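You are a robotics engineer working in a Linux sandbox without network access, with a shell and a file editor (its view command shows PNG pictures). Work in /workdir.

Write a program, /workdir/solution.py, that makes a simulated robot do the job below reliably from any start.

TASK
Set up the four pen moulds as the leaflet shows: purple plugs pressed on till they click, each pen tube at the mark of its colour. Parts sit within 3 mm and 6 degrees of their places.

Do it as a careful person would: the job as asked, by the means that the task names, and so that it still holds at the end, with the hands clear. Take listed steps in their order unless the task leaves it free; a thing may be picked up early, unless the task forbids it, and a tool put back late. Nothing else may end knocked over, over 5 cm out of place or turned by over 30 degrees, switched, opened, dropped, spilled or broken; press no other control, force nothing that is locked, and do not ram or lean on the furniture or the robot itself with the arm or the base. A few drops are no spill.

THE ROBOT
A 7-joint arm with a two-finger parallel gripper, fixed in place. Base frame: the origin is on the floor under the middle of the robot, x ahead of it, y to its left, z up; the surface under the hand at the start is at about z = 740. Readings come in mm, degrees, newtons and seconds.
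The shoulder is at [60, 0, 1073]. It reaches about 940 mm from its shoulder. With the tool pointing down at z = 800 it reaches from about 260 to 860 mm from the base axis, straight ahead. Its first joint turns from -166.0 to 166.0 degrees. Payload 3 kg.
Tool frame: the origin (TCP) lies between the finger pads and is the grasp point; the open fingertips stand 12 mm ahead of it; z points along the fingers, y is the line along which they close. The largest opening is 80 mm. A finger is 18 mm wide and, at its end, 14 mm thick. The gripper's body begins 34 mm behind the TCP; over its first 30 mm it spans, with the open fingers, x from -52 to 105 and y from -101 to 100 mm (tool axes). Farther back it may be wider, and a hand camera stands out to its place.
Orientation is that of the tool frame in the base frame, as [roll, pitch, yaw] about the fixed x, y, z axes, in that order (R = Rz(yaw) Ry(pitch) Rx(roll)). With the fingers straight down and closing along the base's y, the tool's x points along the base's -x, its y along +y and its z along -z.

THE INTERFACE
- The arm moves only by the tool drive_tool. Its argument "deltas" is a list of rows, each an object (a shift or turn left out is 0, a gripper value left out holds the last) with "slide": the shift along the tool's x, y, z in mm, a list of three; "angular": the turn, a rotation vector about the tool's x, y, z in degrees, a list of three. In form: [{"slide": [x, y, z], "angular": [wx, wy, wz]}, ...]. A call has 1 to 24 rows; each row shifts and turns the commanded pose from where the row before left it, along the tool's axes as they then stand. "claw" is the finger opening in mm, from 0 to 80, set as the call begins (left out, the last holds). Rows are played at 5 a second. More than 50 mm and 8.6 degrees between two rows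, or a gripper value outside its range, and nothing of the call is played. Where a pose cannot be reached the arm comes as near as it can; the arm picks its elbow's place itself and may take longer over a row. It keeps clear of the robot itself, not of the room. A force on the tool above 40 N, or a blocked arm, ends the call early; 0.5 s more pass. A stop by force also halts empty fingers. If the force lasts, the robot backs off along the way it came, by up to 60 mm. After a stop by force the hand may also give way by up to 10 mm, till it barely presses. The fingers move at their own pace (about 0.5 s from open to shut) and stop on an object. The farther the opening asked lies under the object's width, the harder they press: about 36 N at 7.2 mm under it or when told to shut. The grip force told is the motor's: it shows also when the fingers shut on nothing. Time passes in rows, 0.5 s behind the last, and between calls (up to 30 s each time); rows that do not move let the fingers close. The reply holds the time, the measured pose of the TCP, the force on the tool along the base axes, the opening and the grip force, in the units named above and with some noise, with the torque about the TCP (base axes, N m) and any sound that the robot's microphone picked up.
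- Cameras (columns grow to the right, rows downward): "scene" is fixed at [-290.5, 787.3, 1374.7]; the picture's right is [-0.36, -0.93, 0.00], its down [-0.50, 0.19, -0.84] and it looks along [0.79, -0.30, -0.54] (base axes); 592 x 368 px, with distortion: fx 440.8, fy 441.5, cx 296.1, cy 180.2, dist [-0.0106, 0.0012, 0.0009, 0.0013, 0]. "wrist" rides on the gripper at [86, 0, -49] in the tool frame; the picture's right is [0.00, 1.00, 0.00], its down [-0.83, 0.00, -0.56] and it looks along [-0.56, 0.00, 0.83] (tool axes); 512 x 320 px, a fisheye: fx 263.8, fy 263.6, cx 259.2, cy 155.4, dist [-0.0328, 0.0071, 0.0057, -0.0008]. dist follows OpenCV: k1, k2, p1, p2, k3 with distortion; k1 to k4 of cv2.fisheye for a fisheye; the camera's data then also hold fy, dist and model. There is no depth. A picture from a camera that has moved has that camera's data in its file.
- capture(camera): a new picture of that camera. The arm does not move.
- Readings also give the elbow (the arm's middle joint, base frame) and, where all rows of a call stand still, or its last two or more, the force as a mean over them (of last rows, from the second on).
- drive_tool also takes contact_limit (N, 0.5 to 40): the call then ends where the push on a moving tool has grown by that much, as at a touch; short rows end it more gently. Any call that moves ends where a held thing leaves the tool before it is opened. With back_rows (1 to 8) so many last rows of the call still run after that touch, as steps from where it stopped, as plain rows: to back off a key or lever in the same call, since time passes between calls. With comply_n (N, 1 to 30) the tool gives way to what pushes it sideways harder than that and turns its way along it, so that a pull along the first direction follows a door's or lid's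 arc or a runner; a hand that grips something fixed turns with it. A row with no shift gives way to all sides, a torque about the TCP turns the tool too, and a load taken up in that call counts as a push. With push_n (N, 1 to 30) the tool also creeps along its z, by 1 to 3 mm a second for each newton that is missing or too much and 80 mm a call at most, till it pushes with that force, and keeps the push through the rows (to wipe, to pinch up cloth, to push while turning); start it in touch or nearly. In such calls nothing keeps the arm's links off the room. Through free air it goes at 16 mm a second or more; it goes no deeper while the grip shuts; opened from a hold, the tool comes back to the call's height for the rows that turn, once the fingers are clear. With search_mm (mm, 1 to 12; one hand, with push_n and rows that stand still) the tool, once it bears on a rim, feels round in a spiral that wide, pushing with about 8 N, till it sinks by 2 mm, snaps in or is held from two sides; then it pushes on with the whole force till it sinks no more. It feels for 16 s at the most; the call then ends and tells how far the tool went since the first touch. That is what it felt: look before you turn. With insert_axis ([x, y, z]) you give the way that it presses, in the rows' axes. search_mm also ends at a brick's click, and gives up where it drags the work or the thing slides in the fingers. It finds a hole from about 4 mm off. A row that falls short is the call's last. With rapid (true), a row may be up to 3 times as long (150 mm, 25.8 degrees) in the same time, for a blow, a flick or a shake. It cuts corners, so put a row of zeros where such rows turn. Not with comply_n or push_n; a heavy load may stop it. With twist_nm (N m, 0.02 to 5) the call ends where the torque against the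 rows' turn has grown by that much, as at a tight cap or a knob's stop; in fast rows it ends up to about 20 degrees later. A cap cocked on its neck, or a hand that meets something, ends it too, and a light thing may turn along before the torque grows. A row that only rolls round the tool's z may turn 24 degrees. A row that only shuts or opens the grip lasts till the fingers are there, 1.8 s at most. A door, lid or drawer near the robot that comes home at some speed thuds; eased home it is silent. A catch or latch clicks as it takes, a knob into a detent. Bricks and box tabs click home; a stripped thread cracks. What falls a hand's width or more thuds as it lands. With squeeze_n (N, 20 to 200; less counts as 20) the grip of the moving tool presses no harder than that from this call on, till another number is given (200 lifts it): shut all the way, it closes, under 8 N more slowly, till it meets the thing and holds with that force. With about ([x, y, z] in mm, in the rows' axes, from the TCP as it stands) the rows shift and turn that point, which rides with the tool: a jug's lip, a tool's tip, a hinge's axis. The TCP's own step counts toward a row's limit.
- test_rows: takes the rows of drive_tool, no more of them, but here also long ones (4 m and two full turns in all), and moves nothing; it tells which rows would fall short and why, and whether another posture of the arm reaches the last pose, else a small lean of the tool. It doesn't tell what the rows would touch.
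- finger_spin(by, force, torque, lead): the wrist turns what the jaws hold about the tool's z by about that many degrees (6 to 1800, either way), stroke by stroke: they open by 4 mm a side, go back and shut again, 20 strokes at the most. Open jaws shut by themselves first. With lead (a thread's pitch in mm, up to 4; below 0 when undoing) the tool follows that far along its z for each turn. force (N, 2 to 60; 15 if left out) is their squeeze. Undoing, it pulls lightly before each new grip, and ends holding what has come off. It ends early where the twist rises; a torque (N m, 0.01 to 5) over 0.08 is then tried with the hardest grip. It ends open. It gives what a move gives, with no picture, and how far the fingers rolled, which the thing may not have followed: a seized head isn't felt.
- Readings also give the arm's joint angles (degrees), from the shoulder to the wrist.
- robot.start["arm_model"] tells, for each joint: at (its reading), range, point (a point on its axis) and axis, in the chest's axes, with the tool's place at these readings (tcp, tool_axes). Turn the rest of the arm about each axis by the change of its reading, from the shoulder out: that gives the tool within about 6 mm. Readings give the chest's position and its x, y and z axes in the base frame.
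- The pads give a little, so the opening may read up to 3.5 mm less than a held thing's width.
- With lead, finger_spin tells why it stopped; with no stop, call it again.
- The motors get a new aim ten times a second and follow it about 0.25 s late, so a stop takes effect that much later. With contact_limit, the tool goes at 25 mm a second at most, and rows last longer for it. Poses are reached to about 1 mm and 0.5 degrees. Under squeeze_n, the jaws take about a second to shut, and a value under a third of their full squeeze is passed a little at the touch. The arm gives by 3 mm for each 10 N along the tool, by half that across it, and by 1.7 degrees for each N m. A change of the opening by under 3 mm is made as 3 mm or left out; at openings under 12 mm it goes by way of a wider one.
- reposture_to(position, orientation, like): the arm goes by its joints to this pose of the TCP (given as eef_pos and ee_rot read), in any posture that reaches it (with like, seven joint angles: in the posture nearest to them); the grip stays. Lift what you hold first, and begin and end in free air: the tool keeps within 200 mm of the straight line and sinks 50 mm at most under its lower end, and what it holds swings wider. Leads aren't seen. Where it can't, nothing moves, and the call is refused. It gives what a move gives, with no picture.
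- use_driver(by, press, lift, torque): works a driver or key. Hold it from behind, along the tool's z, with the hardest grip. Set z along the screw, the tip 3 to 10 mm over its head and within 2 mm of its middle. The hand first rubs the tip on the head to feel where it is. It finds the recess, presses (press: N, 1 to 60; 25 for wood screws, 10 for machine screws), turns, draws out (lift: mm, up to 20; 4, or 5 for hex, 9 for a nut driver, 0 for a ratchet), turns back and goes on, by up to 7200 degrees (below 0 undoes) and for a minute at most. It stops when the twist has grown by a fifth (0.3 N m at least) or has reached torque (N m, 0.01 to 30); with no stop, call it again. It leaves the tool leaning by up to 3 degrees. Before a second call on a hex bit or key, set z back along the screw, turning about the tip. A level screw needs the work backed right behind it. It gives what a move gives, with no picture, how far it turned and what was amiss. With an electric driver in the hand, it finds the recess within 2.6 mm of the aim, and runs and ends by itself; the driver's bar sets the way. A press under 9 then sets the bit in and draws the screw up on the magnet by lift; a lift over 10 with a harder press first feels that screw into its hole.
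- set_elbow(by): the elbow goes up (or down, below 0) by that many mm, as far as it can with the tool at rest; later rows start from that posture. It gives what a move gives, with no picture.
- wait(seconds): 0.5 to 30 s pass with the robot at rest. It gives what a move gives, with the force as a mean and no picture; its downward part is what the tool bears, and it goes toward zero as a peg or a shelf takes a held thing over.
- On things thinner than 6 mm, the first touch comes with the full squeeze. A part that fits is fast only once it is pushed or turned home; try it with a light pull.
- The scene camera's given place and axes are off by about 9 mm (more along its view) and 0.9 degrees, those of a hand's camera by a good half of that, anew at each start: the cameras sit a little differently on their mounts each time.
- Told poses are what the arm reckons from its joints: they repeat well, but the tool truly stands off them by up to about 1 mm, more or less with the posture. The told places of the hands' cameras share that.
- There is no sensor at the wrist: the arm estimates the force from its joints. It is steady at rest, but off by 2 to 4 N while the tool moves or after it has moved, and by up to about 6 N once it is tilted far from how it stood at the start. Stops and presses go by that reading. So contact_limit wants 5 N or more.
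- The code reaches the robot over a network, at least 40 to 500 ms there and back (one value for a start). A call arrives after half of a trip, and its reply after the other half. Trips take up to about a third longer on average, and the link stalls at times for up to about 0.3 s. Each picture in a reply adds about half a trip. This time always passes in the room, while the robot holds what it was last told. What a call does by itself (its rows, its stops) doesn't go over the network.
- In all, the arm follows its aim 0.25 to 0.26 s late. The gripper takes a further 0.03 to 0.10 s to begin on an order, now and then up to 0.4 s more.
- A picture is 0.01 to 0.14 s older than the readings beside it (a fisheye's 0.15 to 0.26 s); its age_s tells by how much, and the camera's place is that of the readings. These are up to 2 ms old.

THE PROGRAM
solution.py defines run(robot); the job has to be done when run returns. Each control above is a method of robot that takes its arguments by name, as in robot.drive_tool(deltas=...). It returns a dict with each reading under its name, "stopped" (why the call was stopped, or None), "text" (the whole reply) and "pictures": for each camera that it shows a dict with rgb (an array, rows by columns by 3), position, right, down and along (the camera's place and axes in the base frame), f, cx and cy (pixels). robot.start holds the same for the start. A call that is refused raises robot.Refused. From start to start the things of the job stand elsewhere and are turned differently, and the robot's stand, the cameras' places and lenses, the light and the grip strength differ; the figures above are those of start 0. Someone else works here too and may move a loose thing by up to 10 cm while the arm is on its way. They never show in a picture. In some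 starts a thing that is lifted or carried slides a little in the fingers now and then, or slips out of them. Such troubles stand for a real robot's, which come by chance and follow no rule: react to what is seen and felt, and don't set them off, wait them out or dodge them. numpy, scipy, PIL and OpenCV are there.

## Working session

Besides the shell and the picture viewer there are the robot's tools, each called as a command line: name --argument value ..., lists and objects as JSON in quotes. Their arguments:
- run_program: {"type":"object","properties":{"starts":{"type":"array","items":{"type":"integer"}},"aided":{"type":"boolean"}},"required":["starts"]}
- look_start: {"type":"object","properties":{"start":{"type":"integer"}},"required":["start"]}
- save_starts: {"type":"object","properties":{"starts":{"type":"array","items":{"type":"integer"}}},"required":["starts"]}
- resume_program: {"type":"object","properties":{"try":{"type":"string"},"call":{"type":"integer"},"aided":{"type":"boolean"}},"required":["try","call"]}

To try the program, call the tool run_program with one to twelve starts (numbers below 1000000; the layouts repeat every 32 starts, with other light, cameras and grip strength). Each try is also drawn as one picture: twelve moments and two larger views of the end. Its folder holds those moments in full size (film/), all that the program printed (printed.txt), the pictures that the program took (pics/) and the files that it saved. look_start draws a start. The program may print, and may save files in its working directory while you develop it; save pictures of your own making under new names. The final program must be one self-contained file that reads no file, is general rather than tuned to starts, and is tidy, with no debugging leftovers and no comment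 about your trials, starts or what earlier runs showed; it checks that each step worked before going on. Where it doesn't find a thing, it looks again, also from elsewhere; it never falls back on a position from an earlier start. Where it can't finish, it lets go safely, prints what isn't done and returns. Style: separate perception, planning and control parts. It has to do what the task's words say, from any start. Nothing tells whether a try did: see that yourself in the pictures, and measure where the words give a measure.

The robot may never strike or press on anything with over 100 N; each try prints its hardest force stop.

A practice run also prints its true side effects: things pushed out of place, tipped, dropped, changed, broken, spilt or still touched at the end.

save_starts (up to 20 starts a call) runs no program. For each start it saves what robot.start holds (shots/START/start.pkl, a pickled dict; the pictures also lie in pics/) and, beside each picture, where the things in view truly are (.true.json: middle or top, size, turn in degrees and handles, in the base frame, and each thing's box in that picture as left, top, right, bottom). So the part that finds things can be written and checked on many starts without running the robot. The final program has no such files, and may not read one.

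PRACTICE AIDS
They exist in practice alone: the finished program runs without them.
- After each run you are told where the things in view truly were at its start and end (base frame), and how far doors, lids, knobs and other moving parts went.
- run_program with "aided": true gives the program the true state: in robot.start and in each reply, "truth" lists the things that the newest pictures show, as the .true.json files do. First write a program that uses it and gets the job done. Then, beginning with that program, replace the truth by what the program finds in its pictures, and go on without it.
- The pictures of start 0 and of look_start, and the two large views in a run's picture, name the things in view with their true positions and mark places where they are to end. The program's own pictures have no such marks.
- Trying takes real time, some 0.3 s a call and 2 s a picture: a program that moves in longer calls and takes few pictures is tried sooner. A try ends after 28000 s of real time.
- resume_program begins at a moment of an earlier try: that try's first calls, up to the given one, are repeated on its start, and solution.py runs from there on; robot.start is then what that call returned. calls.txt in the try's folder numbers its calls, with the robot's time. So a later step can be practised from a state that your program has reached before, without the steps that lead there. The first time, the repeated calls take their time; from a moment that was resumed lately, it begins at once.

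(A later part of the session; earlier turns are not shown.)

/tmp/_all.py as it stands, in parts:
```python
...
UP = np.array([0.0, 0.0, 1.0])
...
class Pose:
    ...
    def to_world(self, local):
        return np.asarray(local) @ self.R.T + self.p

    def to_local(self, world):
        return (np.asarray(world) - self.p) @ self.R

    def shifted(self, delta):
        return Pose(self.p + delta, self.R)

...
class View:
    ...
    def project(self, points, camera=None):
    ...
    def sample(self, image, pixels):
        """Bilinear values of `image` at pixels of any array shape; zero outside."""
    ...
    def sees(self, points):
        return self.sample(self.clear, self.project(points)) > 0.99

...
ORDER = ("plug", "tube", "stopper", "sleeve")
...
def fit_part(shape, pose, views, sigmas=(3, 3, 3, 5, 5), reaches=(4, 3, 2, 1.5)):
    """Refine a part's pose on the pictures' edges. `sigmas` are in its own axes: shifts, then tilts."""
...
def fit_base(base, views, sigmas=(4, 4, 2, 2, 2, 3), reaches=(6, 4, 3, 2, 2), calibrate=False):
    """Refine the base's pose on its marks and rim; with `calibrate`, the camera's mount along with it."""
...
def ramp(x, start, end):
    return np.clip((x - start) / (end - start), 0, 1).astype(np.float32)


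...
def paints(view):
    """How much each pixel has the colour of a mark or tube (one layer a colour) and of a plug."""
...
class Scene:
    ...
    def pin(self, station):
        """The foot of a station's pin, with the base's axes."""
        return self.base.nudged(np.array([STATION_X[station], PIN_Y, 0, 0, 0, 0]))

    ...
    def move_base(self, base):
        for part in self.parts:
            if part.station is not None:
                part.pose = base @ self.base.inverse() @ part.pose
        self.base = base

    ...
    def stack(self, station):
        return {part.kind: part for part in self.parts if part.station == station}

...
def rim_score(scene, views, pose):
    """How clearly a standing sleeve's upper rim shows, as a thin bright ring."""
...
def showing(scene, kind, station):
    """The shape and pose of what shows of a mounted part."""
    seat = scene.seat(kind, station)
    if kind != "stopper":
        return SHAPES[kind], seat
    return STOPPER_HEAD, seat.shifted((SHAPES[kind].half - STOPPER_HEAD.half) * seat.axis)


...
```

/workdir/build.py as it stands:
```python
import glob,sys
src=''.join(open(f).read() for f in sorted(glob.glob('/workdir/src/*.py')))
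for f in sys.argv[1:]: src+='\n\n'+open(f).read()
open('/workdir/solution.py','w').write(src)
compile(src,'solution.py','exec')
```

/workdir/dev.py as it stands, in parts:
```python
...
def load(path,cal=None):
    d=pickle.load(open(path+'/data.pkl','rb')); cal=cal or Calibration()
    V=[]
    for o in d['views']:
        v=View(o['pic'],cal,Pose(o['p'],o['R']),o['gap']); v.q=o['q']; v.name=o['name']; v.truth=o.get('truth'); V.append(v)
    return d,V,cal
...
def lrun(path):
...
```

```bash
cd /workdir && cat src/h_arm.py src/i_look.py
```

```text
# ======================================================================================================
# Control: the arm
# ======================================================================================================

TOUCH = 6.0     # N: the least push that the arm can tell from its own friction


class Trouble(Exception):
    """A step did not work; the job looks again and decides what to do."""


class Arm:
    """Drives the tool to poses in the base frame and keeps the latest readings."""

    def __init__(self, robot, planner):
        self.robot, self.planner, self.calibration = robot, planner, Calibration()
        self.grip, self.clicks = None, 0
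        self._read(robot.start)
        self.aim = self.pose
        self.camera = self.pose.inverse() @ View(robot.start["pictures"]["wrist"], self.calibration).told

    def _read(self, reply):
        self.pose = Pose(np.array(reply["eef_pos"], float),
                         Rotation.from_euler("xyz", reply["ee_rot"], degrees=True).as_matrix())
        self.force = np.array(reply["wrist_force"], float)
        self.gap = float(reply["finger_gap"])
        self.joints = np.array(reply["joint angles"], float)
        self.stopped = reply.get("stopped")
        self.clicks += any(line.startswith("heard") and ("snap" in line or "click" in line)
                           for line in reply["text"].splitlines())
        if self.grip and self.gap < min(self.grip.width - 5, 7):
            self.grip, self.aim = None, self.pose
            raise Trouble("the part has slipped out of the fingers")

    @property
    def outline(self):
        return self.grip.outline if self.grip else hand_points(0.0, 80.0)

    def _rows(self, poses, pace):
        rows, last = [], self.aim
        for pose in poses:
            count = int(max(np.array(last.apart(pose)) / (pace, 8.0))) + 1
            stops = [last.toward(pose, i / count) for i in range(count + 1)]
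            rows += [({"slide": a.to_local(b.p).tolist(), "angular": rotvec_of(a.R.T @ b.R).tolist()}, b)
                     for a, b in zip(stops, stops[1:])]
            last = pose
        return rows

    def move(self, *poses, pace=45.0, still=0, **options):
        """Drive through the poses, `pace` mm a row at most. False if the robot stopped early."""
        poses = poses or (self.aim,)
        rows = self._rows(poses, pace) + [({"slide": [0, 0, 0]}, poses[-1])] * still
        for i in range(0, len(rows), 24):
            deltas, stops = zip(*rows[i:i + 24])
            self._read(self.robot.drive_tool(deltas=list(deltas), **options))
            if self.stopped:
                self.aim = self._stopping_place((self.aim,) + stops)
                return False
            self.aim = stops[-1]
        return True

    def _stopping_place(self, stops):
        """After a stop the robot aims at the place on its way that the tool has got to."""
        places = []
        for a, b in zip(stops, stops[1:]):
            way = b.p - a.p
            places.append(a.toward(b, np.clip((self.pose.p - a.p) @ way / (way @ way + 1e-9), -10, 1)))
        place = min(places, key=lambda place: sum(place.apart(self.pose)))
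        return place if place.near(self.pose, 3.0, 2.0) else self.pose

    def feel(self, goal, pace=2.0):
        """Creep toward a pose till something is touched. True if it got there."""
        return self.move(goal, pace=pace, contact_limit=TOUCH)

    def lower(self, goal):
        """Go to a pose near things, where nothing should be in the way."""
        if not self.move(goal, pace=10.0, contact_limit=1.5 * TOUCH):
            raise Trouble("the hand was stopped on its way down")

    def settle(self, goal):
        """Like `lower`, but making up for what the arm falls short by."""
        self.lower(goal)
        for _ in range(2):
            if not self.pose.near(goal, 1.0, 0.9):
                self.aim = self.aim.toward(self.pose, 0.7)
                self.move(goal, pace=5.0, still=1)
        if not self.pose.near(goal, 3.0, 2.0):
            raise Trouble("the arm does not reach")

    def push(self, axis, depth, most, idle):
        """Push against `axis` in small steps, giving way sideways, till the tool is `depth` lower, the force
        has grown from `idle` by `most`, or something clicks."""
        end, clicks = self.pose.p @ axis - depth, self.clicks
        for _ in range(int(depth / 2 + most / 4) + 2):
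            force = self.force - idle
            if self.clicks > clicks or force @ axis > most or self.pose.p @ axis < end:
                break
            side = force - (force @ axis) * axis
            give = 0.12 * side * (np.linalg.norm(side) > 4)
            if not self.move(self.aim.shifted(give - 2 * axis), still=2):
                break

    def ease_off(self, axis):
        """Stop pushing, without moving the tool."""
        ahead = (self.pose.p - self.aim.p) @ axis
        if ahead > 1.5:
            self.move(self.aim.shifted(ahead * axis), pace=5.0)

    def rise(self):
        """Go straight up to travelling height."""
        if not self.pose.near(self.aim, 3.0, 2.0):
            self.aim = self.pose
        top = self.planner.raised(self.aim, self.outline)
        height = top.p[2] - self.aim.p[2]
        if height > 2:
            self.move(*(self.aim.shifted(min(z, height) * UP) for z in (4, 10, 20, 35, height)), pace=25.0)

    def travel(self, goal, joints, **options):
        """Go up and across to a pose at travelling height, in about that posture."""
        self.rise()
        self.move(*self.planner.route(self.joints, joints, self.outline), goal, **options)
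        if not self.pose.near(goal, 4.0, 3.0):
            self._reposture(goal, joints)
        self.aim = self.aim.toward(self.pose, 0.25 if self.pose.near(goal, 1.5, 1.0) else 1.0)

    def _reposture(self, goal, joints):
        self.aim = self.pose
        self.move(self.planner.raised(self.aim, self.outline).shifted(60 * UP))
        try:
            self._read(self.robot.reposture_to(
                position=(goal.p + 60 * UP).tolist(), like=joints.tolist(),
                orientation=Rotation.from_matrix(goal.R).as_euler("xyz", degrees=True).tolist()))
        except self.robot.Refused as refusal:
            raise Trouble("the arm finds no way there") from refusal
        self.aim = self.pose
        if not self.move(goal):
            raise Trouble("the arm does not reach")

    def close_on(self, grip):
        """Shut the fingers. True if they hold something of the grip's width."""
        self.move(claw=0, still=3)
        self.grip = grip if -4.0 < self.gap - grip.width < 2.0 else None
        return self.grip is not None

    def open_to(self, opening):
        self.grip = None
        self.move(claw=float(opening), still=2)

    def looking_at(self, point, heading, lean, distance):
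        """The pose of the tool from which the hand's camera has a point in the middle of its picture."""
        R = hand_axes(heading, lean)
        return Pose(point - R @ (self.camera.p + distance * self.camera.axis), R)

    def look(self):
        """A picture from the hand's camera, with the arm at rest."""
        self._read(self.robot.wait(seconds=0.5))
        return View(self.robot.capture(camera="wrist")["pictures"]["wrist"], self.calibration, self.pose, self.gap)


# ======================================================================================================
# Control: looking about
# ======================================================================================================

# Poses of the tool over the board: x, y, z, heading and lean.
NEAR_ROW = [(-150, y, 220, 0, -15) for y in (400, 200, 0, -200, -400)]
FAR_ROW = [(60, -370, 225, 0, -12), (20, -280, 210, -80, 0), (60, -160, 225, 0, -12), (60, 60, 225, 0, -12),
           (60, 300, 225, 0, -12), (0, 320, 210, 80, 0)]
SIDE_ROWS = [(-110, y, 210, heading, 0) for heading, ys in ((60, (380, 140, -100, -340)), (-60, (-380, -140, 100, 340)))
             for y in ys]

# Views of a point: heading from the robot's bearing to it, lean and the camera's distance.
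ALL_ROUND = [(110, 0, 220), (90, -25, 220), (50, 10, 230), (0, -25, 210), (0, 15, 250), (-50, 10, 230),
             (-80, -25, 220), (-90, 0, 220)]
THREE_SIDES = [(55, 0, 230), (0, -15, 230), (-55, 0, 230)]
TWO_SIDES = [(35, 10, 200), (-35, 10, 200)]


class Lookout:
    """Carries the hand's camera about and keeps the scene up to date."""

    def __init__(self, arm, planner):
        self.arm, self.planner = arm, planner

    @property
    def scene(self):
        return self.planner.scene

    def tour(self, poses, **options):
        """A picture from each pose, beginning at the nearer end."""
        stops = self.planner.viewpoints(poses, self.arm.outline)
        if stops and np.abs(stops[-1][1] - self.arm.joints).sum() < np.abs(stops[0][1] - self.arm.joints).sum():
            stops.reverse()
        views = []
        for pose, joints in stops:
            try:
                self.arm.travel(pose, joints, **options)
            except Trouble:
                continue
            views.append(self.arm.look())
        if not views:
            raise Trouble("there is nowhere to look from")
        return views

    def sweep(self, board, stops):
        return self.tour([Pose(board.to_world(stop[:3]), hand_axes(board.heading + stop[3], stop[4]))
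                          for stop in stops], claw=80)

    def circle(self, point, angles, **options):
        bearing = np.degrees(np.arctan2(point[1], point[0]))
        return self.tour([self.arm.looking_at(point, bearing + heading, lean, distance)
                          for heading, lean, distance in angles], **options)

    def find_scene(self):
        """Find the board, the base and the parts, and calibrate the hand's camera on the way."""
        height = TABLE_HEIGHT + BOARD_HEIGHT
        board = find_board([View(self.arm.robot.capture(camera="scene")["pictures"]["scene"], Calibration())], height)
        views = self.sweep(board, NEAR_ROW)
        views += self.sweep(find_board(views, height), FAR_ROW)
        board = find_board(views, height)
        base = find_base(board, views)
        if base is None:
            raise Trouble("the base is not to be seen")
        base, fit = calibrate(base, self.circle(base.p, ALL_ROUND))
        if fit.support < BASE_SUPPORT:
            self.arm.calibration = Calibration()
            raise Trouble("the base is not seen clearly")
        for view in views:
            view.recalibrate()
        self.planner.scene = Scene(fit_board(board, views)[0], base, views)
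        self._take_stock(views)

    def survey(self, stops):
        """Look over the whole work place again."""
        views = self.sweep(self.scene.board, stops)
        self.scene.board = fit_board(self.scene.board, views, (3, 3, 0, 0, 0, 0.5), (6, 3, 2))[0]
        self.check_base(views)
        self._take_stock(views)

    def _take_stock(self, views):
        scene = self.scene
        scene.parts = [part for part in scene.parts if part.station is not None] + find_all_loose(scene, views)
        scene.map_clutter(views)

    def check_base(self, views):
        """Follow the base where it has rocked or shifted; search for it where it is gone."""
        scene = self.scene
        base, fit = fit_base(scene.base, views, (2, 2, 1, 1, 1, 1), (5, 3, 2, 2))
        if fit.support < BASE_SUPPORT:
            views = self.circle(scene.base.p, THREE_SIDES)
            base = find_base(scene.board, views)
            if base is not None:
                base, fit = fit_base(base, self.circle(base.p, THREE_SIDES), (6, 6, 3, 3, 3, 3), (12, 8, 5, 3, 2, 2))
        if fit.support < BASE_SUPPORT:
            raise Trouble("the base is not to be seen")
        scene.move_base(base)

    def locate(self, part):
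        """Look for a loose part around its last place, from several sides. True if it is found."""
        scene = self.scene
        views = self.circle(np.r_[part.pose.p[:2], scene.board.p[2]], THREE_SIDES, claw=80)
        pose, score = find_again(scene, views, part, 130.0)
        if score > LEAST_SCORE:
            part.pose, part.score = pose, score
        return score > LEAST_SCORE

    def inspect(self, part):
        """How far above its seat a mounted part stands; None if it is not there."""
        height = height_over_seat(self.scene, [self.arm.look()], part.kind, part.station)
        for angles in (TWO_SIDES, THREE_SIDES):
            if height is not None and height < SEATED:
                break
            views = self.circle(part.pose.p, angles)
            self.check_base(views)
            height = height_over_seat(self.scene, views, part.kind, part.station)
        return height

    def doubtful(self, parts):
        """Those of the mounted parts that a look round the base does not show on their seats."""
        views = self.circle(self.scene.base.p + 40 * UP, THREE_SIDES, claw=80)
        self.check_base(views)
        heights = [height_over_seat(self.scene, views, part.kind, part.station) for part in parts]
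        return [part for part, height in zip(parts, heights) if height is None or height > SEATED]
```

```bash
cd /workdir && cat src/j_hand.py src/k_job.py; cat x3.py; cat dev.py
```

```text
# ======================================================================================================
# Control: taking, mounting and setting down
# ======================================================================================================

# Where to try a part that meets a rim: along the hand's line of sight, where the eye is least sure, and across.
PECKS = [(0, 0), (-2, 0), (2, 0), (0, 2), (0, -2), (-4, 0), (4, 0), (-3, 3), (3, -3), (3, 3), (-3, -3)]
PUSH = {"plug": 30.0, "tube": 11.0, "stopper": 11.0, "sleeve": 11.0}    # N
ENGAGED = 4.5       # a part this near its seat is past all rims
ROCKING = 16.0      # how far a base that overhangs the board may give


class Hand:
    """Carries out the planner's tasks, checking each step by eye and by touch."""

    def __init__(self, arm, planner, lookout):
        self.arm, self.planner, self.lookout = arm, planner, lookout

    @property
    def scene(self):
        return self.planner.scene

    def take(self, task):
        """Grip the task's part and lift it. False if a close look shows that another plan is needed."""
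        arm, part, pick, grip = self.arm, task.part, task.pick, task.grip
        arm.travel(pick.above, pick.joints, claw=float(pick.opening))
        views = [arm.look()]
        near = self.planner.just_above(part, pick.pose)
        arm.lower(near)
        views.append(arm.look())
        seen, score = find_again(self.scene, views, part, 20.0)
        if score < LEAST_SCORE:
            raise Trouble(f"the {part} is not where it was")
        part.pose, part.score = seen, score
        if part.shape.bore and seen.axis @ (pick.pose @ grip.held).axis < 0:
            seen = seen.nudged(np.array([0, 0, 0, 180, 0, 0]))
        goal = grip.tool_for(pick.pose, seen)
        if not goal.near(pick.pose, 10, 12) or not self.planner.has_room(part, goal, grip, pick.opening):
            return False
        arm.settle(self.planner.just_above(part, goal))
        arm.feel(goal, pace=3.0)
        if not arm.pose.near(goal, 3.0, 2.0):
            raise Trouble(f"the fingers do not get round the {part}")
        if not arm.close_on(grip.with_part_at(arm.pose.inverse() @ goal @ grip.held)):
            arm.open_to(pick.opening)
            raise Trouble(f"the fingers have missed the {part}")
        arm.rise()
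        self.check_hold(arm.look())
        return True

    def check_hold(self, view):
        """Follow a part that has slid in the fingers, and leave it out of the picture."""
        grip = self.arm.grip
        shape = SHAPES[grip.kind]
        held, fit = fit_held(shape, grip.held, [view])
        if not held.near(grip.held, 1.8, 3.0):
            self.arm.grip = grip = grip.with_part_at(held)
        view.hide(silhouette(view, Part(grip.kind, view.tool @ grip.held), 2.0))

    def mount(self, part, station):
        """Put the held part on its seat and let go."""
        arm = self.arm
        for _ in range(3):
            place = self._go_above(part, station, arm.grip)
            goal = self._line_up(part.kind, station, place.pose)
            if goal:
                break
            self.lookout.check_base(self.lookout.circle(self.scene.base.p, THREE_SIDES))
        else:
            raise Trouble("the base is not where it was")
        self._insert(part.kind, goal)
        part.station, part.pose = station, self.scene.seat(part.kind, station)
        arm.open_to(place.opening)
        arm.rise()

    def reseat(self, part, height):
        """Take hold of a part that stands too high on its mould, and put it on again."""
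        arm, grip = self.arm, make_grip(part.kind, 0, GRIP_DEPTHS[part.kind][1], 0.0)
        place = self._go_above(part, part.station, grip)
        arm.open_to(place.opening)
        arm.lower(place.pose.shifted(height * self.scene.base.axis))
        station, part.station = part.station, None
        if arm.close_on(grip):
            self._insert(part.kind, place.pose)
        part.station = station
        arm.open_to(place.opening)
        arm.rise()

    def _go_above(self, part, station, grip):
        place = self.planner.mounting(grip, station, self.planner.around_station(station, [part]))
        if place is None:
            raise Trouble(f"the {part} cannot be mounted as it is held")
        self.arm.travel(place.above, place.joints)
        return place

    def _line_up(self, kind, station, goal):
        """Come down till the held part is just over its place. Gives the tool's pose with the part seated,
        or None if the base is not where it was."""
        arm, scene = self.arm, self.scene
        for step in range(5):
            view = arm.look()
            self.check_hold(view)
            if not follow_base(scene, view):
                return None
            seat = scene.seat(kind, station)
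            last, goal = goal, arm.grip.tool_for(goal, seat.shifted(arm.grip.stops_short * seat.axis))
            if step and goal.near(last, 1.5, 1.5):
                return goal
            arm.lower(goal.shifted((ENTRY[kind] - arm.grip.stops_short + 10) * seat.axis))
        raise Trouble(f"the {kind} does not keep still over its place")

    def _insert(self, kind, goal):
        """Lower the part to its seat, trying round about where it meets a rim. A plug has to click."""
        arm, axis, sideways = self.arm, self.scene.base.axis, goal.R[:, 1]
        short = arm.grip.stops_short
        clear = ENTRY[kind] - short + 3.5
        for along, across in PECKS:
            target = goal.shifted(along * np.cross(sideways, axis) + across * sideways)
            arm.settle(target.shifted(clear * axis))
            clicks, idle = arm.clicks, arm.force
            arm.feel(target.shifted(-0.5 * axis))
            left = (arm.pose.p - goal.p) @ axis
            if kind == "plug":
                arm.push(axis, left + ROCKING, PUSH[kind], idle)
            elif left > 2.5:
                arm.push(axis, left - 1.5, PUSH[kind], idle)
            left = (arm.pose.p - goal.p) @ axis
            arm.ease_off(axis)
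            if arm.clicks > clicks if kind == "plug" else left < max(ENGAGED - short, 2.0):
                return
            clear = clear if kind == "plug" else min(clear, left + 4)
            arm.move(target.shifted(clear * axis), pace=5.0)
        raise Trouble(f"the {kind} does not go on")

    def set_down(self, part, place=None):
        """Leave the held part at the planned place, or at any free one."""
        arm, planner = self.arm, self.planner
        for spot in [] if place else planner.free_spots(part)[:8]:
            place = place or planner.setting_down(part, arm.grip, spot, Obstacles(self.scene, spot, [part]))
        if place is None:
            raise Trouble(f"there is nowhere to leave the {part}")
        arm.travel(place.above, place.joints)
        arm.move(place.pose.shifted(15 * UP), pace=10.0, contact_limit=TOUCH)
        if not arm.stopped:
            arm.feel(place.pose)
        arm.ease_off(UP)
        part.pose, part.moves = arm.pose @ arm.grip.held, part.moves + 1
        arm.open_to(place.opening)
        arm.rise()


# ======================================================================================================
# The job
# ======================================================================================================

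MOST_STEPS = 70
MOST_SETBACKS = 8       # in a row, with nothing mounted in between


class Job:
    def __init__(self, robot):
        self.planner = Planner(Kinematics(robot.start))
        self.arm = Arm(robot, self.planner)
        self.lookout = Lookout(self.arm, self.planner)
        self.hand = Hand(self.arm, self.planner, self.lookout)
        self.part, self.reviewed, self.surveys = None, 0, 0

    @property
    def scene(self):
        return self.planner.scene

    def work(self):
        setbacks = 0
        for _ in range(MOST_STEPS):
            try:
                if self.scene is None:
                    self.lookout.find_scene()
                elif self.part:
                    self.recover()
                elif self.reviewed < self.scene.layers():
                    self.review()
                elif self.reviewed == len(ORDER):
                    return
                elif self.step(ORDER[self.reviewed]):
                    setbacks = 0
            except Trouble as trouble:
                print(f"Setback: {trouble}.")
                setbacks += 1
                if setbacks > MOST_SETBACKS:
                    return

    def step(self, kind):
        """Mount one part of a sort, or prepare for that. True if a part was mounted."""
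        parts = [part for part in self.scene.loose() if part.kind == kind]
        task = self.planner.next_task(parts)
        if task is None:
            if not parts or not all([self.lookout.locate(part) for part in parts]):
                self.survey()
            raise Trouble(f"no {kind} could be taken")
        self.part = task.part
        if not self.hand.take(task):
            self.part = None
        elif task.station is None:
            self.hand.set_down(task.part, task.place)
        else:
            self.hand.mount(task.part, task.station)
            self.confirm(task.part)
        return task.part.station is not None

    def confirm(self, part):
        """See that a mounted part is on its seat, and put it right if it stands high."""
        self.part = part
        height = self.lookout.inspect(part)
        if height is not None and height > SEATED and part.kind != "plug":
            self.hand.reseat(part, height)
            height = self.lookout.inspect(part)
        if height is None:
            part.station = None
            raise Trouble(f"the {part} has not stayed at its place")
        self.part = None

    def review(self):
        """Check a whole step of the leaflet before the next one is begun."""
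        for part in self.lookout.doubtful([part for part in self.scene.parts if part.kind == ORDER[self.reviewed]
                                           and part.station is not None]):
            self.confirm(part)
        self.reviewed += 1

    def recover(self):
        """Put down what is held, and find out where the base and the part last handled have got to."""
        self.arm.rise()
        if self.arm.grip:
            self.hand.set_down(self.part)
        part, self.part = self.part, None
        if part.station is None and not self.lookout.locate(part):
            self.survey()

    def survey(self):
        self.lookout.survey(NEAR_ROW + FAR_ROW + SIDE_ROWS * (self.surveys % 2))
        self.surveys += 1

    def finish(self):
        """Let go, take the hand clear and tell what is left undone."""
        self.arm.rise()
        left = [f"{COLOURS[station]} mould: {kind}" for kind in ORDER for station in range(4)
                if self.scene is None or kind not in self.scene.stack(station)]
        print("Not done: " + "; ".join(left) if left else "All four moulds are set up.")


def run(robot):
    job = Job(robot)
    job.work()
    job.finish()
def run(robot):
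    arm=Arm(robot,Planner(Kinematics(robot.start))); ims=[]
    def snap():
        arm.look(); r=robot.capture(camera='wrist'); ims.append(r['pictures']['wrist']['rgb'][:,:,::-1])
        T=[t for t in r['truth'] if t['name']=='foot plug']; t=min(T,key=lambda t:np.linalg.norm(t['centre']-arm.pose.p))
        print(arm.gap,arm.force,arm.pose.to_local(np.array(t['centre'])).round(1),t['tilt'],t['yaw'])
    snap()
    for c in (34,29,24,0):
        arm.move(claw=c,still=3); snap()
    arm.move(arm.aim.shifted(60*UP),pace=15); snap()
    cv2.imwrite('m.png',np.vstack([np.hstack(ims[:3]),np.hstack(ims[3:])]))
import pickle,glob,json,sys,time,os
_src=''.join(open(f).read() for f in sorted(glob.glob('/workdir/src/*.py')))
open('/tmp/_all.py','w').write(_src)
exec(compile(_src,'/tmp/_all.py','exec'))
np.set_printoptions(precision=2,suppress=True,linewidth=170)
def show(view,pts,col=(0,255,0),im=None,s=2,g=1.0):
    if im is None: im=cv2.resize(np.clip(view.rgb[:,:,::-1]*g,0,255).astype('uint8'),None,fx=s,fy=s,interpolation=cv2.INTER_CUBIC)
    for u in view.project(pts):
        if abs(u).max()<2000: cv2.circle(im,tuple(int(v) for v in np.round(((u+.5)*s-.5)*16)),10,col,-1,cv2.LINE_AA,4)
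    return im
def grid(ims,cols,out='/workdir/v/a.png'):
    h=max(i.shape[0] for i in ims);w=max(i.shape[1] for i in ims)
    M=np.zeros(((len(ims)+cols-1)//cols*h,cols*w,3),np.uint8)
    for k,i in enumerate(ims): M[k//cols*h:k//cols*h+i.shape[0],k%cols*w:k%cols*w+i.shape[1]]=i
    cv2.imwrite(out,M)
def crop(im,view,p,half,s=2,size=300):
    u=(view.project(np.array(p))+.5)*s; r=int(half*view.scale_at(np.array(p))*s)
    return cv2.resize(cv2.getRectSubPix(im,(2*r,2*r),(float(u[0]),float(u[1]))),(size,size),interpolation=cv2.INTER_CUBIC)
def load(path,cal=None):
    d=pickle.load(open(path+'/data.pkl','rb')); cal=cal or Calibration()
    V=[]
    for o in d['views']:
        v=View(o['pic'],cal,Pose(o['p'],o['R']),o['gap']); v.q=o['q']; v.name=o['name']; v.truth=o.get('truth'); V.append(v)
    return d,V,cal
RUNS={int(r.split('start')[1]):r for r in sorted(glob.glob('/workdir/runs/00[78]_start*'))}
def lcal(n):
    m,w,B,M=pickle.load(open('/workdir/cal.pkl','rb'))[n]
    d,V,cal=load(RUNS[n],Calibration(m.copy(),w)); return d,V,Pose(*B),Pose(*M)
def lrun(path):
    if isinstance(path,int): path=sorted(glob.glob('/workdir/runs/*_start%d'%path))[-1]
    d=pickle.load(open(path+'/data.pkl','rb')); cal=Calibration(*d['cal'])
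    def view(i):
        o=d['views'][i]; v=View(o['pic'],cal,Pose(o['p'],o['R']),o['gap']); v.o=o; v.n=i
        v.grip=o['grip'] and Grip(o['grip'][0],Pose(*o['grip'][1:3]),o['grip'][3]); return v
    def scene(i):
        s=d['views'][i]['scene']; sc=Scene.__new__(Scene); sc.board=Pose(*s['board']); sc.base=Pose(*s['base'])
        sc.parts=[Part(k,Pose(p,R),c,st,1) for k,c,st,p,R in s['parts']]; sc.grid=Grid(sc.board,-BOARD_HALF,BOARD_HALF+1,2.0)
        un=lambda b:np.unpackbits(b)[:np.prod(sc.grid.shape)].reshape(sc.grid.shape).astype(bool)
        sc.blocks,sc.fixtures=un(s['blocks']),un(s['fixtures']); sc.room=Grid(sc.board,(-460,-800),(520,800),5.0); sc.clutter=np.full(sc.room.shape,-100.0); return sc
    return d,view,scene
```

```bash
cd /workdir && cat > x3.py <<'EOF'
def run(robot):
    ims=[]
    print(list(robot.start.keys()))
    def snap():
        w=robot.wait(seconds=0.5); r=robot.capture(camera='wrist'); ims.append(r['pictures']['wrist']['rgb'][:,:,::-1])
        pose=Pose(np.array(w['eef_pos']),Rotation.from_euler('xyz',w['ee_rot'],degrees=True).as_matrix())
        T=[t for t in r['truth'] if t['name']=='foot plug']; t=min(T,key=lambda t:np.linalg.norm(t['centre']-pose.p))
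        print(w['finger_gap'],w['wrist_force'],pose.to_local(np.array(t['centre'])).round(1),t['tilt'],t['yaw'],pose.p)
        return pose
    snap()
    for c in (34,29,24,0):
        robot.drive_tool(deltas=[{'slide':[0,0,0]}]*3,claw=c); pose=snap()
    robot.drive_tool(deltas=[{'slide':list(15*UP@pose.R)}]*4); snap()
    cv2.imwrite('m.png',np.vstack([np.hstack(ims[:3]),np.hstack(ims[3:])]))
EOF
python3 build.py x3.py; grep -v posture runs/013_start19/log.txt | sed -n 1,200p | grep -n -A12 "tilt 1[12]" | head -60; sed -n 160,170p runs/013_start19/calls.txt | cut -c1-220
```

```text
48:  242 c157 TASK plug tilt 119 at [-142.  215.] r524 -> None slant 97 lean 22/49 cost 0.1+0.2+1.9 open 44
49:  253 c163    again v38 plug 1.19 [-0.8  1.2 -0.4] tilt 120 err [-0.3 -0.3 -0.8] tilt 120
50-  255 c164    settle [0.3 0.  0.7] aim [0. 0. 0.]
51-  259 c165    feel [0.4 0.5 1.1] F [ 0.  -0.3  0.8] ang 0.3
52-  261 c166    gap 20.7
53-  262 c167 TROUBLE the fingers have missed the plug
54:  277 c177    again v41 plug 1.07 [ 2.  -3.6  0.2] tilt 120 err [ 0.7 -0.9 -0.6] tilt 120
55:  277 c177 TASK plug tilt 119 at [-142.  212.] r523 -> None slant 97 lean 22/49 cost 0.1+0.3+1.9 open 44
56:  290 c183    again v43 plug 1.18 [-0.4  0.5 -0.2] tilt 120 err [ 0.4 -0.3 -0.8] tilt 120
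57-  292 c184    settle [ 0.3 -0.6  0.6] aim [0. 0. 0.]
58-  295 c185    feel [-1.  -0.8  1.1] F [-0.2  0.1  1.6] ang 0.2
59-  297 c186    gap 20.4
60-  299 c187 TROUBLE the fingers have missed the plug
61:  314 c197    again v46 plug 1.06 [ 0.4 -0.9  0.1] tilt 120 err [ 0.7 -0.2 -0.7] tilt 120
62:  314 c197 TASK plug tilt 119 at [-143.  212.] r522 -> None slant 97 lean 22/49 cost 0.1+0.3+1.9 open 44
63:  327 c203    again v48 plug 1.18 [-0.3  0.6  0.2] tilt 120 err [ 0.4  0.4 -0.5] tilt 120
64-  329 c204    settle [ 0.7 -0.1  0.5] aim [0. 0. 0.]
65-  333 c205    feel [ 0.2 -0.1  0.7] F [-0.6 -0.9  1.9] ang 0.1
66-  335 c206    gap 20.7
67-  336 c207 TROUBLE the fingers have missed the plug
68:  352 c217    again v51 plug 1.10 [ 0.1 -0.6 -0.1] tilt 120 err [ 0.4 -0.2 -0.6] tilt 120
69:  352 c217 TASK plug tilt 119 at [-143.  212.] r522 -> None slant 97 lean 22/49 cost 0.1+0.3+1.9 open 44
70:  365 c223    again v53 plug 1.19 [-0.4  0.7 -0.2] tilt 120 err [ 0.1  0.5 -0.7] tilt 120
71-  368 c225    settle [-0.2  0.6  0.1] aim [0. 0. 0.]
72-  372 c226    feel [-0.6  0.7  0.5] F [-1.3 -0.1  0.5] ang 0.4
73-  374 c227    gap 20.4
74-  375 c228 TROUBLE the fingers have missed the plug
75:  391 c238    again v56 plug 1.07 [-2.2  5.   0.2] tilt 120 err [-0.2 -0.5 -0.5] tilt 120
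76:  391 c238 TASK plug tilt 119 at [-141.  218.] r525 -> None slant 97 lean 22/49 cost 0.1+0.2+1.9 open 44
77:  404 c244    again v58 plug 1.23 [-0.5  0.3 -0.3] tilt 120 err [-0.7 -0.2 -0.8] tilt 120
78-  406 c245    settle [-0.2 -0.   0.6] aim [0. 0. 0.]
79-  410 c246    feel [-0.5  0.5  1.5] F [-0.1 -0.6  2.3] ang 0.2
80-  411 c247    gap 20.7
81-  413 c248 TROUBLE the fingers have missed the plug
82:  430 c258    again v61 plug 1.08 [-0.3  0.1  0.3] tilt 120 err [-0.  -0.1 -0.5] tilt 120
83:  430 c258 TASK plug tilt 119 at [-141.  219.] r525 -> None slant 97 lean 22/49 cost 0.1+0.2+1.9 open 44
84:  443 c264    again v63 plug 1.20 [-0.3  0.8 -0.1] tilt 120 err [-0.3  0.7 -0.6] tilt 120
85-  445 c265    settle [ 0.2  0.4 -0.5] aim [0. 0. 0.]
86-  449 c266    feel [-0.7  0.8  0.5] F [-0.4 -0.2  1.8] ang 0.2
87-  450 c267    gap 21.0
88-  452 c268 TROUBLE the fingers have missed the plug
89:  469 c278    again v66 plug 1.08 [ 1.9 -4.5  0. ] tilt 120 err [ 0.6 -0.8 -0.5] tilt 120
90:  469 c278 TASK plug tilt 119 at [-142.  215.] r523 -> None slant 97 lean 22/49 cost 0.1+0.2+1.9 open 44
91:  483 c284    again v68 plug 1.17 [-0.5  0.8  0. ] tilt 120 err [ 0.1  0.  -0.5] tilt 120
92-  484 c285    settle [0.3 0.1 0.5] aim [0. 0. 0.]
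93-  488 c286    feel [-1.   0.2  0.7] F [-0.6 -0.8  0.9] ang 0.2
94-  490 c287    gap 21.0
95-  492 c288 TROUBLE the fingers have missed the plug
96:  509 c298    again v71 plug 1.11 [-0.2  0.3 -0. ] tilt 120 err [-0.1 -0.7 -0.5] tilt 120
97:  509 c298 TASK plug tilt 119 at [-142.  216.] r524 -> None slant 97 lean 22/49 cost 0.1+0.2+1.9 open 44
98:  523 c304    again v73 plug 1.20 [-0.3  0.5 -0.1] tilt 120 err [-0.5 -0.2 -0.6] tilt 120
99-  525 c305    settle [ 0.1 -0.6  0.1] aim [0. 0. 0.]
100-  529 c306    feel [-0.8  0.2  0.4] F [-0.3 -1.3  1.4] ang 0.3
101-  531 c307    gap 21.0
102-  532 c308 TROUBLE the fingers have missed the plug
103:  550 c318    again v76 plug 1.11 [-0.5  0.4  0.1] tilt 120 err [ 0.  -0.8 -0.6] tilt 120
104:  550 c318 TASK plug tilt 119 at [-142.  218.] r524 -> None slant -75 lean 46/27 cost 0.1+0.6+1.6 open 44
105:  570 c325    again v78 plug 1.22 [ 0.   0.3 -0.2] tilt 120 err [ 0.1 -0.5 -0.8] tilt 120
106-  572 c326    settle [-0.5  0.2  0. ] aim [0. 0. 0.]
107-  576 c327    feel [-0.2  0.4 -0.5] F [-0.9 -0.9  1.8] ang 0.4
160 247.2 s capture
161 252.0 s drive_tool
162 253.2 s wait
163 253.4 s capture
164 255.0 s drive_tool
165 258.9 s drive_tool
166 260.6 s drive_tool
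167 262.0 s drive_tool
168 264.5 s drive_tool
169 267.1 s drive_tool
170 268.3 s wait
```

resume_program --try "013_start19" --call 165 --aided true

```text
start 19: the program ran to its end; ended at 274 s after 17 calls; force stops 0; side effects: pm plug0 is still touched; picture: runs/015_start19/film.png
truly, at the start (base frame, mm): pen mould base middle [520.0, 297.0, 767.0], turned -27.0 degrees; pen tube middle [327.0, 678.0, 782.0], turned -45.0 degrees; top stopper middle [852.0, 44.0, 747.0], turned -131.0 degrees; clear sleeve middle [889.0, 32.0, 755.0], turned 37.0 degrees; pen tube middle [249.0, 561.0, 782.0], turned -104.0 degrees; top stopper middle [617.0, 144.0, 747.0], turned 138.0 degrees; clear sleeve middle [758.0, 119.0, 792.0], turned -158.0 degrees; pen tube middle [343.0, 632.0, 782.0], turned 99.0 degrees; top stopper middle [694.0, 428.0, 752.0], turned 70.0 degrees; clear sleeve middle [840.0, 223.0, 792.0], turned -139.0 degrees; pen tube middle [316.0, 516.0, 782.0], turned -65.0 degrees; top stopper middle [789.0, 277.0, 764.0], turned 170.0 degrees; clear sleeve middle [831.0, 128.0, 792.0], turned -161.0 degrees; foot plug middle [306.0, 427.0, 752.0], turned -90.0 degrees; foot plug middle [397.0, 432.0, 769.0], turned -149.0 degrees; foot plug middle [405.0, 565.0, 769.0], turned 102.0 degrees
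truly, at the end (base frame, mm): pen mould base middle [520.0, 297.0, 767.0], turned -27.0 degrees; pen tube middle [327.0, 678.0, 782.0], turned -45.0 degrees; top stopper middle [852.0, 44.0, 747.0], turned -131.0 degrees; clear sleeve middle [889.0, 32.0, 755.0], turned 37.0 degrees; pen tube middle [249.0, 561.0, 782.0], turned -104.0 degrees; top stopper middle [617.0, 144.0, 747.0], turned 138.0 degrees; clear sleeve middle [758.0, 119.0, 792.0], turned -158.0 degrees; pen tube middle [344.0, 632.0, 782.0], turned 99.0 degrees; top stopper middle [694.0, 428.0, 752.0], turned 70.0 degrees; clear sleeve middle [841.0, 223.0, 792.0], turned -139.0 degrees; pen tube middle [316.0, 516.0, 782.0], turned -65.0 degrees; top stopper middle [790.0, 277.0, 764.0], turned 170.0 degrees; clear sleeve middle [831.0, 128.0, 792.0], turned -161.0 degrees; foot plug middle [306.0, 427.0, 811.0], turned -90.0 degrees; foot plug middle [441.0, 346.0, 791.0], turned 138.0 degrees; foot plug middle [496.0, 318.0, 791.0], turned 31.0 degrees
['stopped', 'text', 'time_s', 'eef_pos', 'ee_rot', 'wrist_force', 'ft_torque', 'finger_gap', 'grasp_force', 'joint angles', 'elbow', "joints allow a turn about the tool's z of", 'chest position', 'chest axes', 'truth', 'pictures', 'arm_model']
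43.5 [-0.1, -0.4, 0.8] [11.6 -0.3  4.8] 120 -90.0 [313.  432.4 760.9]
33.6 [0.0, -0.4, 0.8] [11.6 -0.3  4.8] 120 -90.0 [313.  432.4 760.9]
29.7 [0.0, -0.4, 0.6] [11.6 -0.3  4.9] 120 -90.0 [313.  432.4 761. ]
21.9 [0.1, -0.2, 0.4] [12.4  0.3  4.7] 119 -90.0 [313.  432.4 761.1]
21.0 [0.1, -0.2, 0.6] [11.7 -0.3  5. ] 119 -90.0 [313.  432.4 761.1]
21.0 [-0.3, -0.9, -1.1] [11.9 -0.3  5.3] 119 -90.0 [313.1 432.4 820.5]
```

View /workdir/runs/015_start19/m.png

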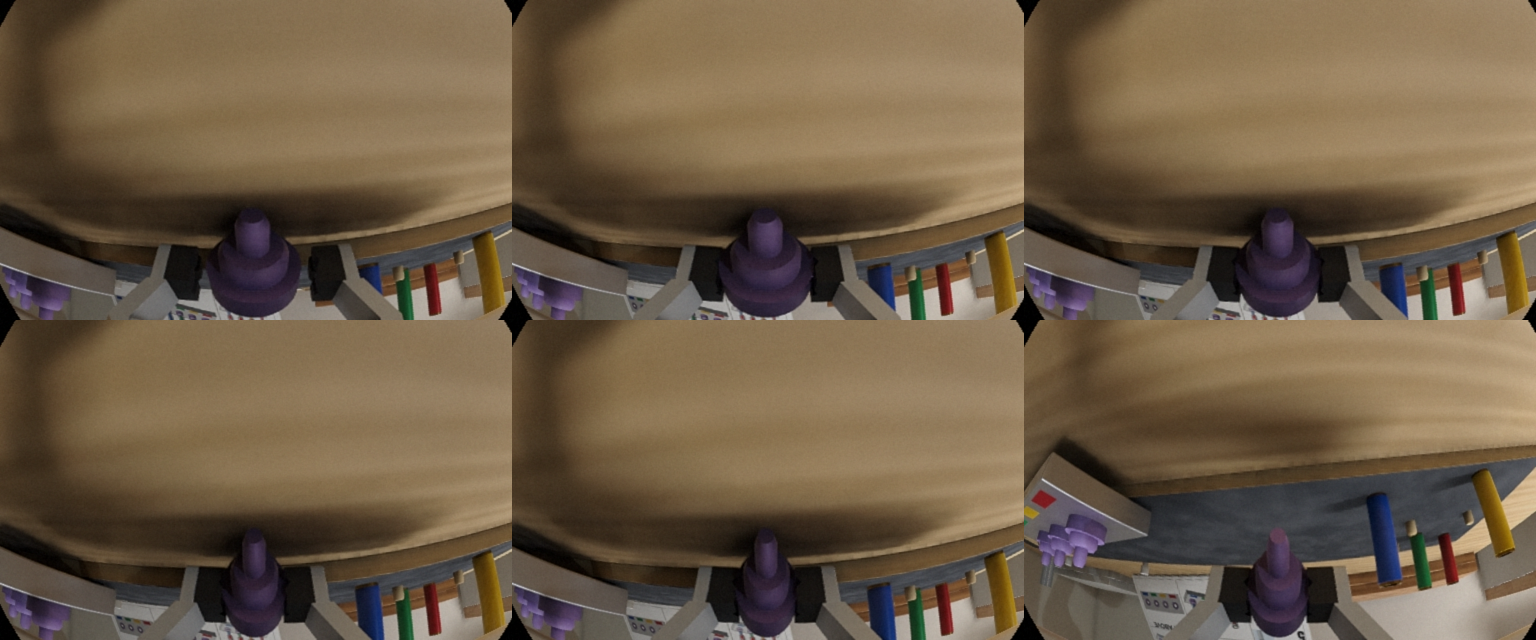

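```bash
cd /workdir
nproc; free -g | head -2; ls runs; grep -h " gap " runs/01[23]*/log.txt | grep -v held | awk '{print $NF}' | sort -n | uniq -c | awk '{printf "%s:%s ",$2,$1}'; echo; cat t24.py; python3 - <<'EOF'
import pickle
d=pickle.load(open('/workdir/runs/013_start30/data.pkl','rb'))
print(d['views'][60]['truth'][:3]); print([ (i,v['name']) for i,v in enumerate(d['views'])][20:70])
EOF
```

```text
2
               total        used        free      shared  buff/cache   available
Mem:               3           0           3           0           0           3
002_start1
004_start1
005_start25
006_start9
007_start10
007_start25
007_start8
008_start1
008_start13
008_start16
008_start19
008_start2
008_start20
008_start27
008_start30
008_start31
008_start7
009_start25
010_start25
011_start30
012_start25
013_start19
013_start30
013_start8
014_start19
015_start19
12.5:1 12.7:1 12.9:3 13.0:2 13.3:1 14.4:1 14.5:2 14.7:1 14.9:4 15.0:1 15.2:2 15.4:1 20.1:1 20.4:2 20.7:3 21.0:3 22.2:1 22.4:3 22.5:2 22.6:5 22.7:4 22.8:1 28.1:1 28.4:1 28.5:2 29.0:2 29.1:2 
from dev import *
NAME={'plug':'foot plug','tube':'pen tube','stopper':'top stopper','sleeve':'clear sleeve'}
for r in sys.argv[1:]:
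    d,view,scene=lrun(r)
    for i,o in enumerate(d['views']):
        if o['grip'] and o['truth']:
            v=view(i); g=v.grip; c=(v.tool@g.held).p
            T=[t for t in o['truth'] if t['name']==NAME[g.kind]]
            if not T: continue
            t=min(T,key=lambda t:np.linalg.norm(t['centre']-c)); e=v.tool.to_local(np.array(t['centre'],float))-g.held.p
            H,f=fit_held(SHAPES[g.kind],g.held,[v])
            if np.linalg.norm(e)<20 and (np.linalg.norm(e)>1.3 or not H.near(g.held,1.5,2.5)): print(r[-7:],i,g.kind,'slant %d'%g.slant,'true',e.round(1),'tilt %d/%d'%(t['tilt'],angle_between((v.tool@g.held).axis,UP)),'fit',(H.p-g.held.p).round(1),rotvec_of(g.held.R.T@H.R).round(1),round(f.support,2))
[{'name': 'pen mould base', 'centre': [470.0, 314.0, 765.0], 'size': [260.0, 90.0, 30.0], 'yaw': 24.0, 'tilt': 4, 'foot_top_z': [739.0, 791.0]}, {'name': 'pen tube', 'centre': [379.0, 281.0, 815.0], 'size': [16.0, 16.0, 60.0], 'yaw': 26.0, 'tilt': 4, 'foot_top_z': [785.0, 846.0]}, {'name': 'top stopper', 'centre': [742.0, 50.0, 764.0], 'size': [15.0, 15.0, 25.0], 'yaw': 93.0, 'tilt': 0, 'foot_top_z': [752.0, 777.0]}]
[(20, 'take'), (21, 'take'), (22, '_line_up'), (23, '_line_up'), (24, 'inspect'), (25, 'take'), (26, 'take'), (27, 'take'), (28, '_line_up'), (29, '_line_up'), (30, 'inspect'), (31, 'take'), (32, 'take'), (33, 'take'), (34, '_line_up'), (35, '_line_up'), (36, 'inspect'), (37, 'take'), (38, 'take'), (39, 'take'), (40, '_line_up'), (41, '_line_up'), (42, 'inspect'), (43, 'tour'), (44, 'tour'), (45, 'tour'), (46, 'take'), (47, 'take'), (48, 'take'), (49, '_line_up'), (50, '_line_up'), (51, 'inspect'), (52, 'take'), (53, 'take'), (54, 'take'), (55, '_line_up'), (56, '_line_up'), (57, 'inspect'), (58, 'tour'), (59, 'tour'), (60, 'tour'), (61, 'tour'),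 (62, 'tour'), (63, 'tour'), (64, 'tour'), (65, 'tour'), (66, 'tour'), (67, 'tour'), (68, 'tour'), (69, 'tour')]
```

```bash
cd /workdir && cat > t25.py <<'EOF'
from dev import *
import collections
NAME={'plug':'foot plug','tube':'pen tube','stopper':'top stopper','sleeve':'clear sleeve'}
def feats(sc,views,kind,st):
    shape,seat=showing(sc,kind,st); out=[]
    for h in (0,4,8):
        pose,fit=fit_part(shape,seat.shifted(h*seat.axis),views,(0.8,0.8,1,1.2,1.2),(3,2,1.5))
        if fit.count<30: return None
        if kind in('plug','tube'):
            L=st if kind=='tube' else 4
            pts=pose.to_world(shape.probes*(0.7,0.7,1)); a=b=0
            for v in views:
                s=v.sees(pts); a+=(v.sample(paints(v),v.project(pts))[:,L]*s).sum(); b+=s.sum()
            c=a/max(b,1)
        elif kind=='sleeve': c=rim_score(sc,views,pose)
        else:
            pts=pose.to_world(shape.probes*(0.7,0.7,1)); a=b=0
            for v in views:
                s=v.sees(pts); px=v.sample(v.rgb,v.project(pts))/v.calibration.white; w=np.percentile(v.rgb.mean(2),98)
                a+=(ramp(px.min(1)/w,0.3,0.6)*s).sum(); b+=s.sum()
            c=a/max(b,1)
        out.append((fit.support+c-0.01*h,fit.support,c,(pose.p-seat.p)@seat.axis))
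    return max(out)
R=collections.defaultdict(list)
for r in sys.argv[1:]:
    d,view,scene=lrun(r); V=d['views']; sets=[]
    for i,o in enumerate(V):
        if not o['scene'] or o['grip']: continue
        if o['name']=='inspect': sets.append([i])
        if i>2 and all(V[j]['name']=='tour' for j in (i-2,i-1,i)) and V[i-3]['name']=='inspect': sets.append([i-2,i-1,i])
    for S in sets:
        sc=scene(S[-1]); views=[view(i) for i in S]
        if len(S)>1: sc.move_base(fit_base(sc.base,views,(2,2,1,1,1,1),(5,3,2,2))[0])
        for st in range(4):
            n=len(sc.stack(st))
            if len(S)==1 and np.linalg.norm((views[0].tool.p-sc.pin(st).p)[:2])>70 and n>0 and 0: continue
            for k in (n-1,n):
                if 0<=k<4:
                    f=feats(sc,views,ORDER[k],st)
                    if f: R[ORDER[k],k<n,len(S)].append(f+(r[-7:],S[-1],st))
for k in sorted(R):
    A=np.array([x[:4] for x in R[k]]); q=(0,10,50) if k[1] else (100,90,50)
    print(k,len(A),'sum',np.percentile(A[:,0],q),'sup',np.percentile(A[:,1],q),'col',np.percentile(A[:,2],q),'h',np.percentile(A[:,3],(0,50,100)) if k[1] else '')
pickle.dump(dict(R),open('/tmp/R.pkl','wb'))
EOF
time python3 t25.py runs/012_start25 runs/013_start8 runs/013_start30 runs/013_start19
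```

```text
('plug', False, 1) 15 sum [0.21 0.11 0.09] sup [0.21 0.14 0.1 ] col [0. 0. 0.] h 
('plug', True, 1) 33 sum [0.71 1.34 1.88] sup [0.5  0.75 0.88] col [0.21 0.6  1.  ] h [-0.9  -0.55  0.36]
('plug', True, 3) 11 sum [1.73 1.81 1.87] sup [0.77 0.81 0.88] col [0.96 1.   1.  ] h [-1.21 -0.37  0.  ]
('sleeve', False, 1) 10 sum [0.53 0.53 0.31] sup [0.63 0.54 0.32] col [ 0.07  0.05 -0.01] h 
('sleeve', False, 3) 4 sum [0.32 0.32 0.31] sup [0.32 0.32 0.31] col [0.03 0.03 0.02] h 
('sleeve', True, 1) 10 sum [0.38 0.39 0.45] sup [0.4  0.42 0.47] col [-0.1  -0.09 -0.01] h [-0.73  0.16  3.4 ]
('sleeve', True, 3) 4 sum [0.69 0.72 0.82] sup [0.51 0.52 0.55] col [0.12 0.16 0.28] h [-1.03 -0.85 -0.7 ]
('stopper', False, 1) 18 sum [1.29 1.06 0.59] sup [0.66 0.48 0.3 ] col [0.97 0.82 0.3 ] h 
('stopper', False, 3) 9 sum [0.75 0.69 0.5 ] sup [0.49 0.44 0.33] col [0.47 0.38 0.19] h 
('stopper', True, 1) 6 sum [1.14 1.19 1.45] sup [0.62 0.71 0.83] col [0.18 0.24 0.72] h [-0.71 -0.27  0.45]
('stopper', True, 3) 4 sum [1.77 1.78 1.83] sup [0.89 0.9  0.93] col [0.89 0.89 0.9 ] h [-1.07 -0.72 -0.35]
('tube', False, 1) 32 sum [1.41 0.35 0.24] sup [0.63 0.35 0.25] col [0.78 0.   0.  ] h 
('tube', False, 3) 11 sum [1.25 0.44 0.28] sup [0.87 0.44 0.26] col [0.38 0.07 0.  ] h 
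('tube', True, 1) 20 sum [0.55 1.   1.43] sup [0.55 0.62 0.77] col [0.   0.16 0.74] h [-0.7  -0.31  0.34]
('tube', True, 3) 9 sum [1.18 1.28 1.37] sup [0.55 0.62 0.75] col [0.54 0.59 0.71] h [-0.46 -0.17  0.3 ]
real	0m8.094s
user	0m8.017s
sys	0m0.260s
```

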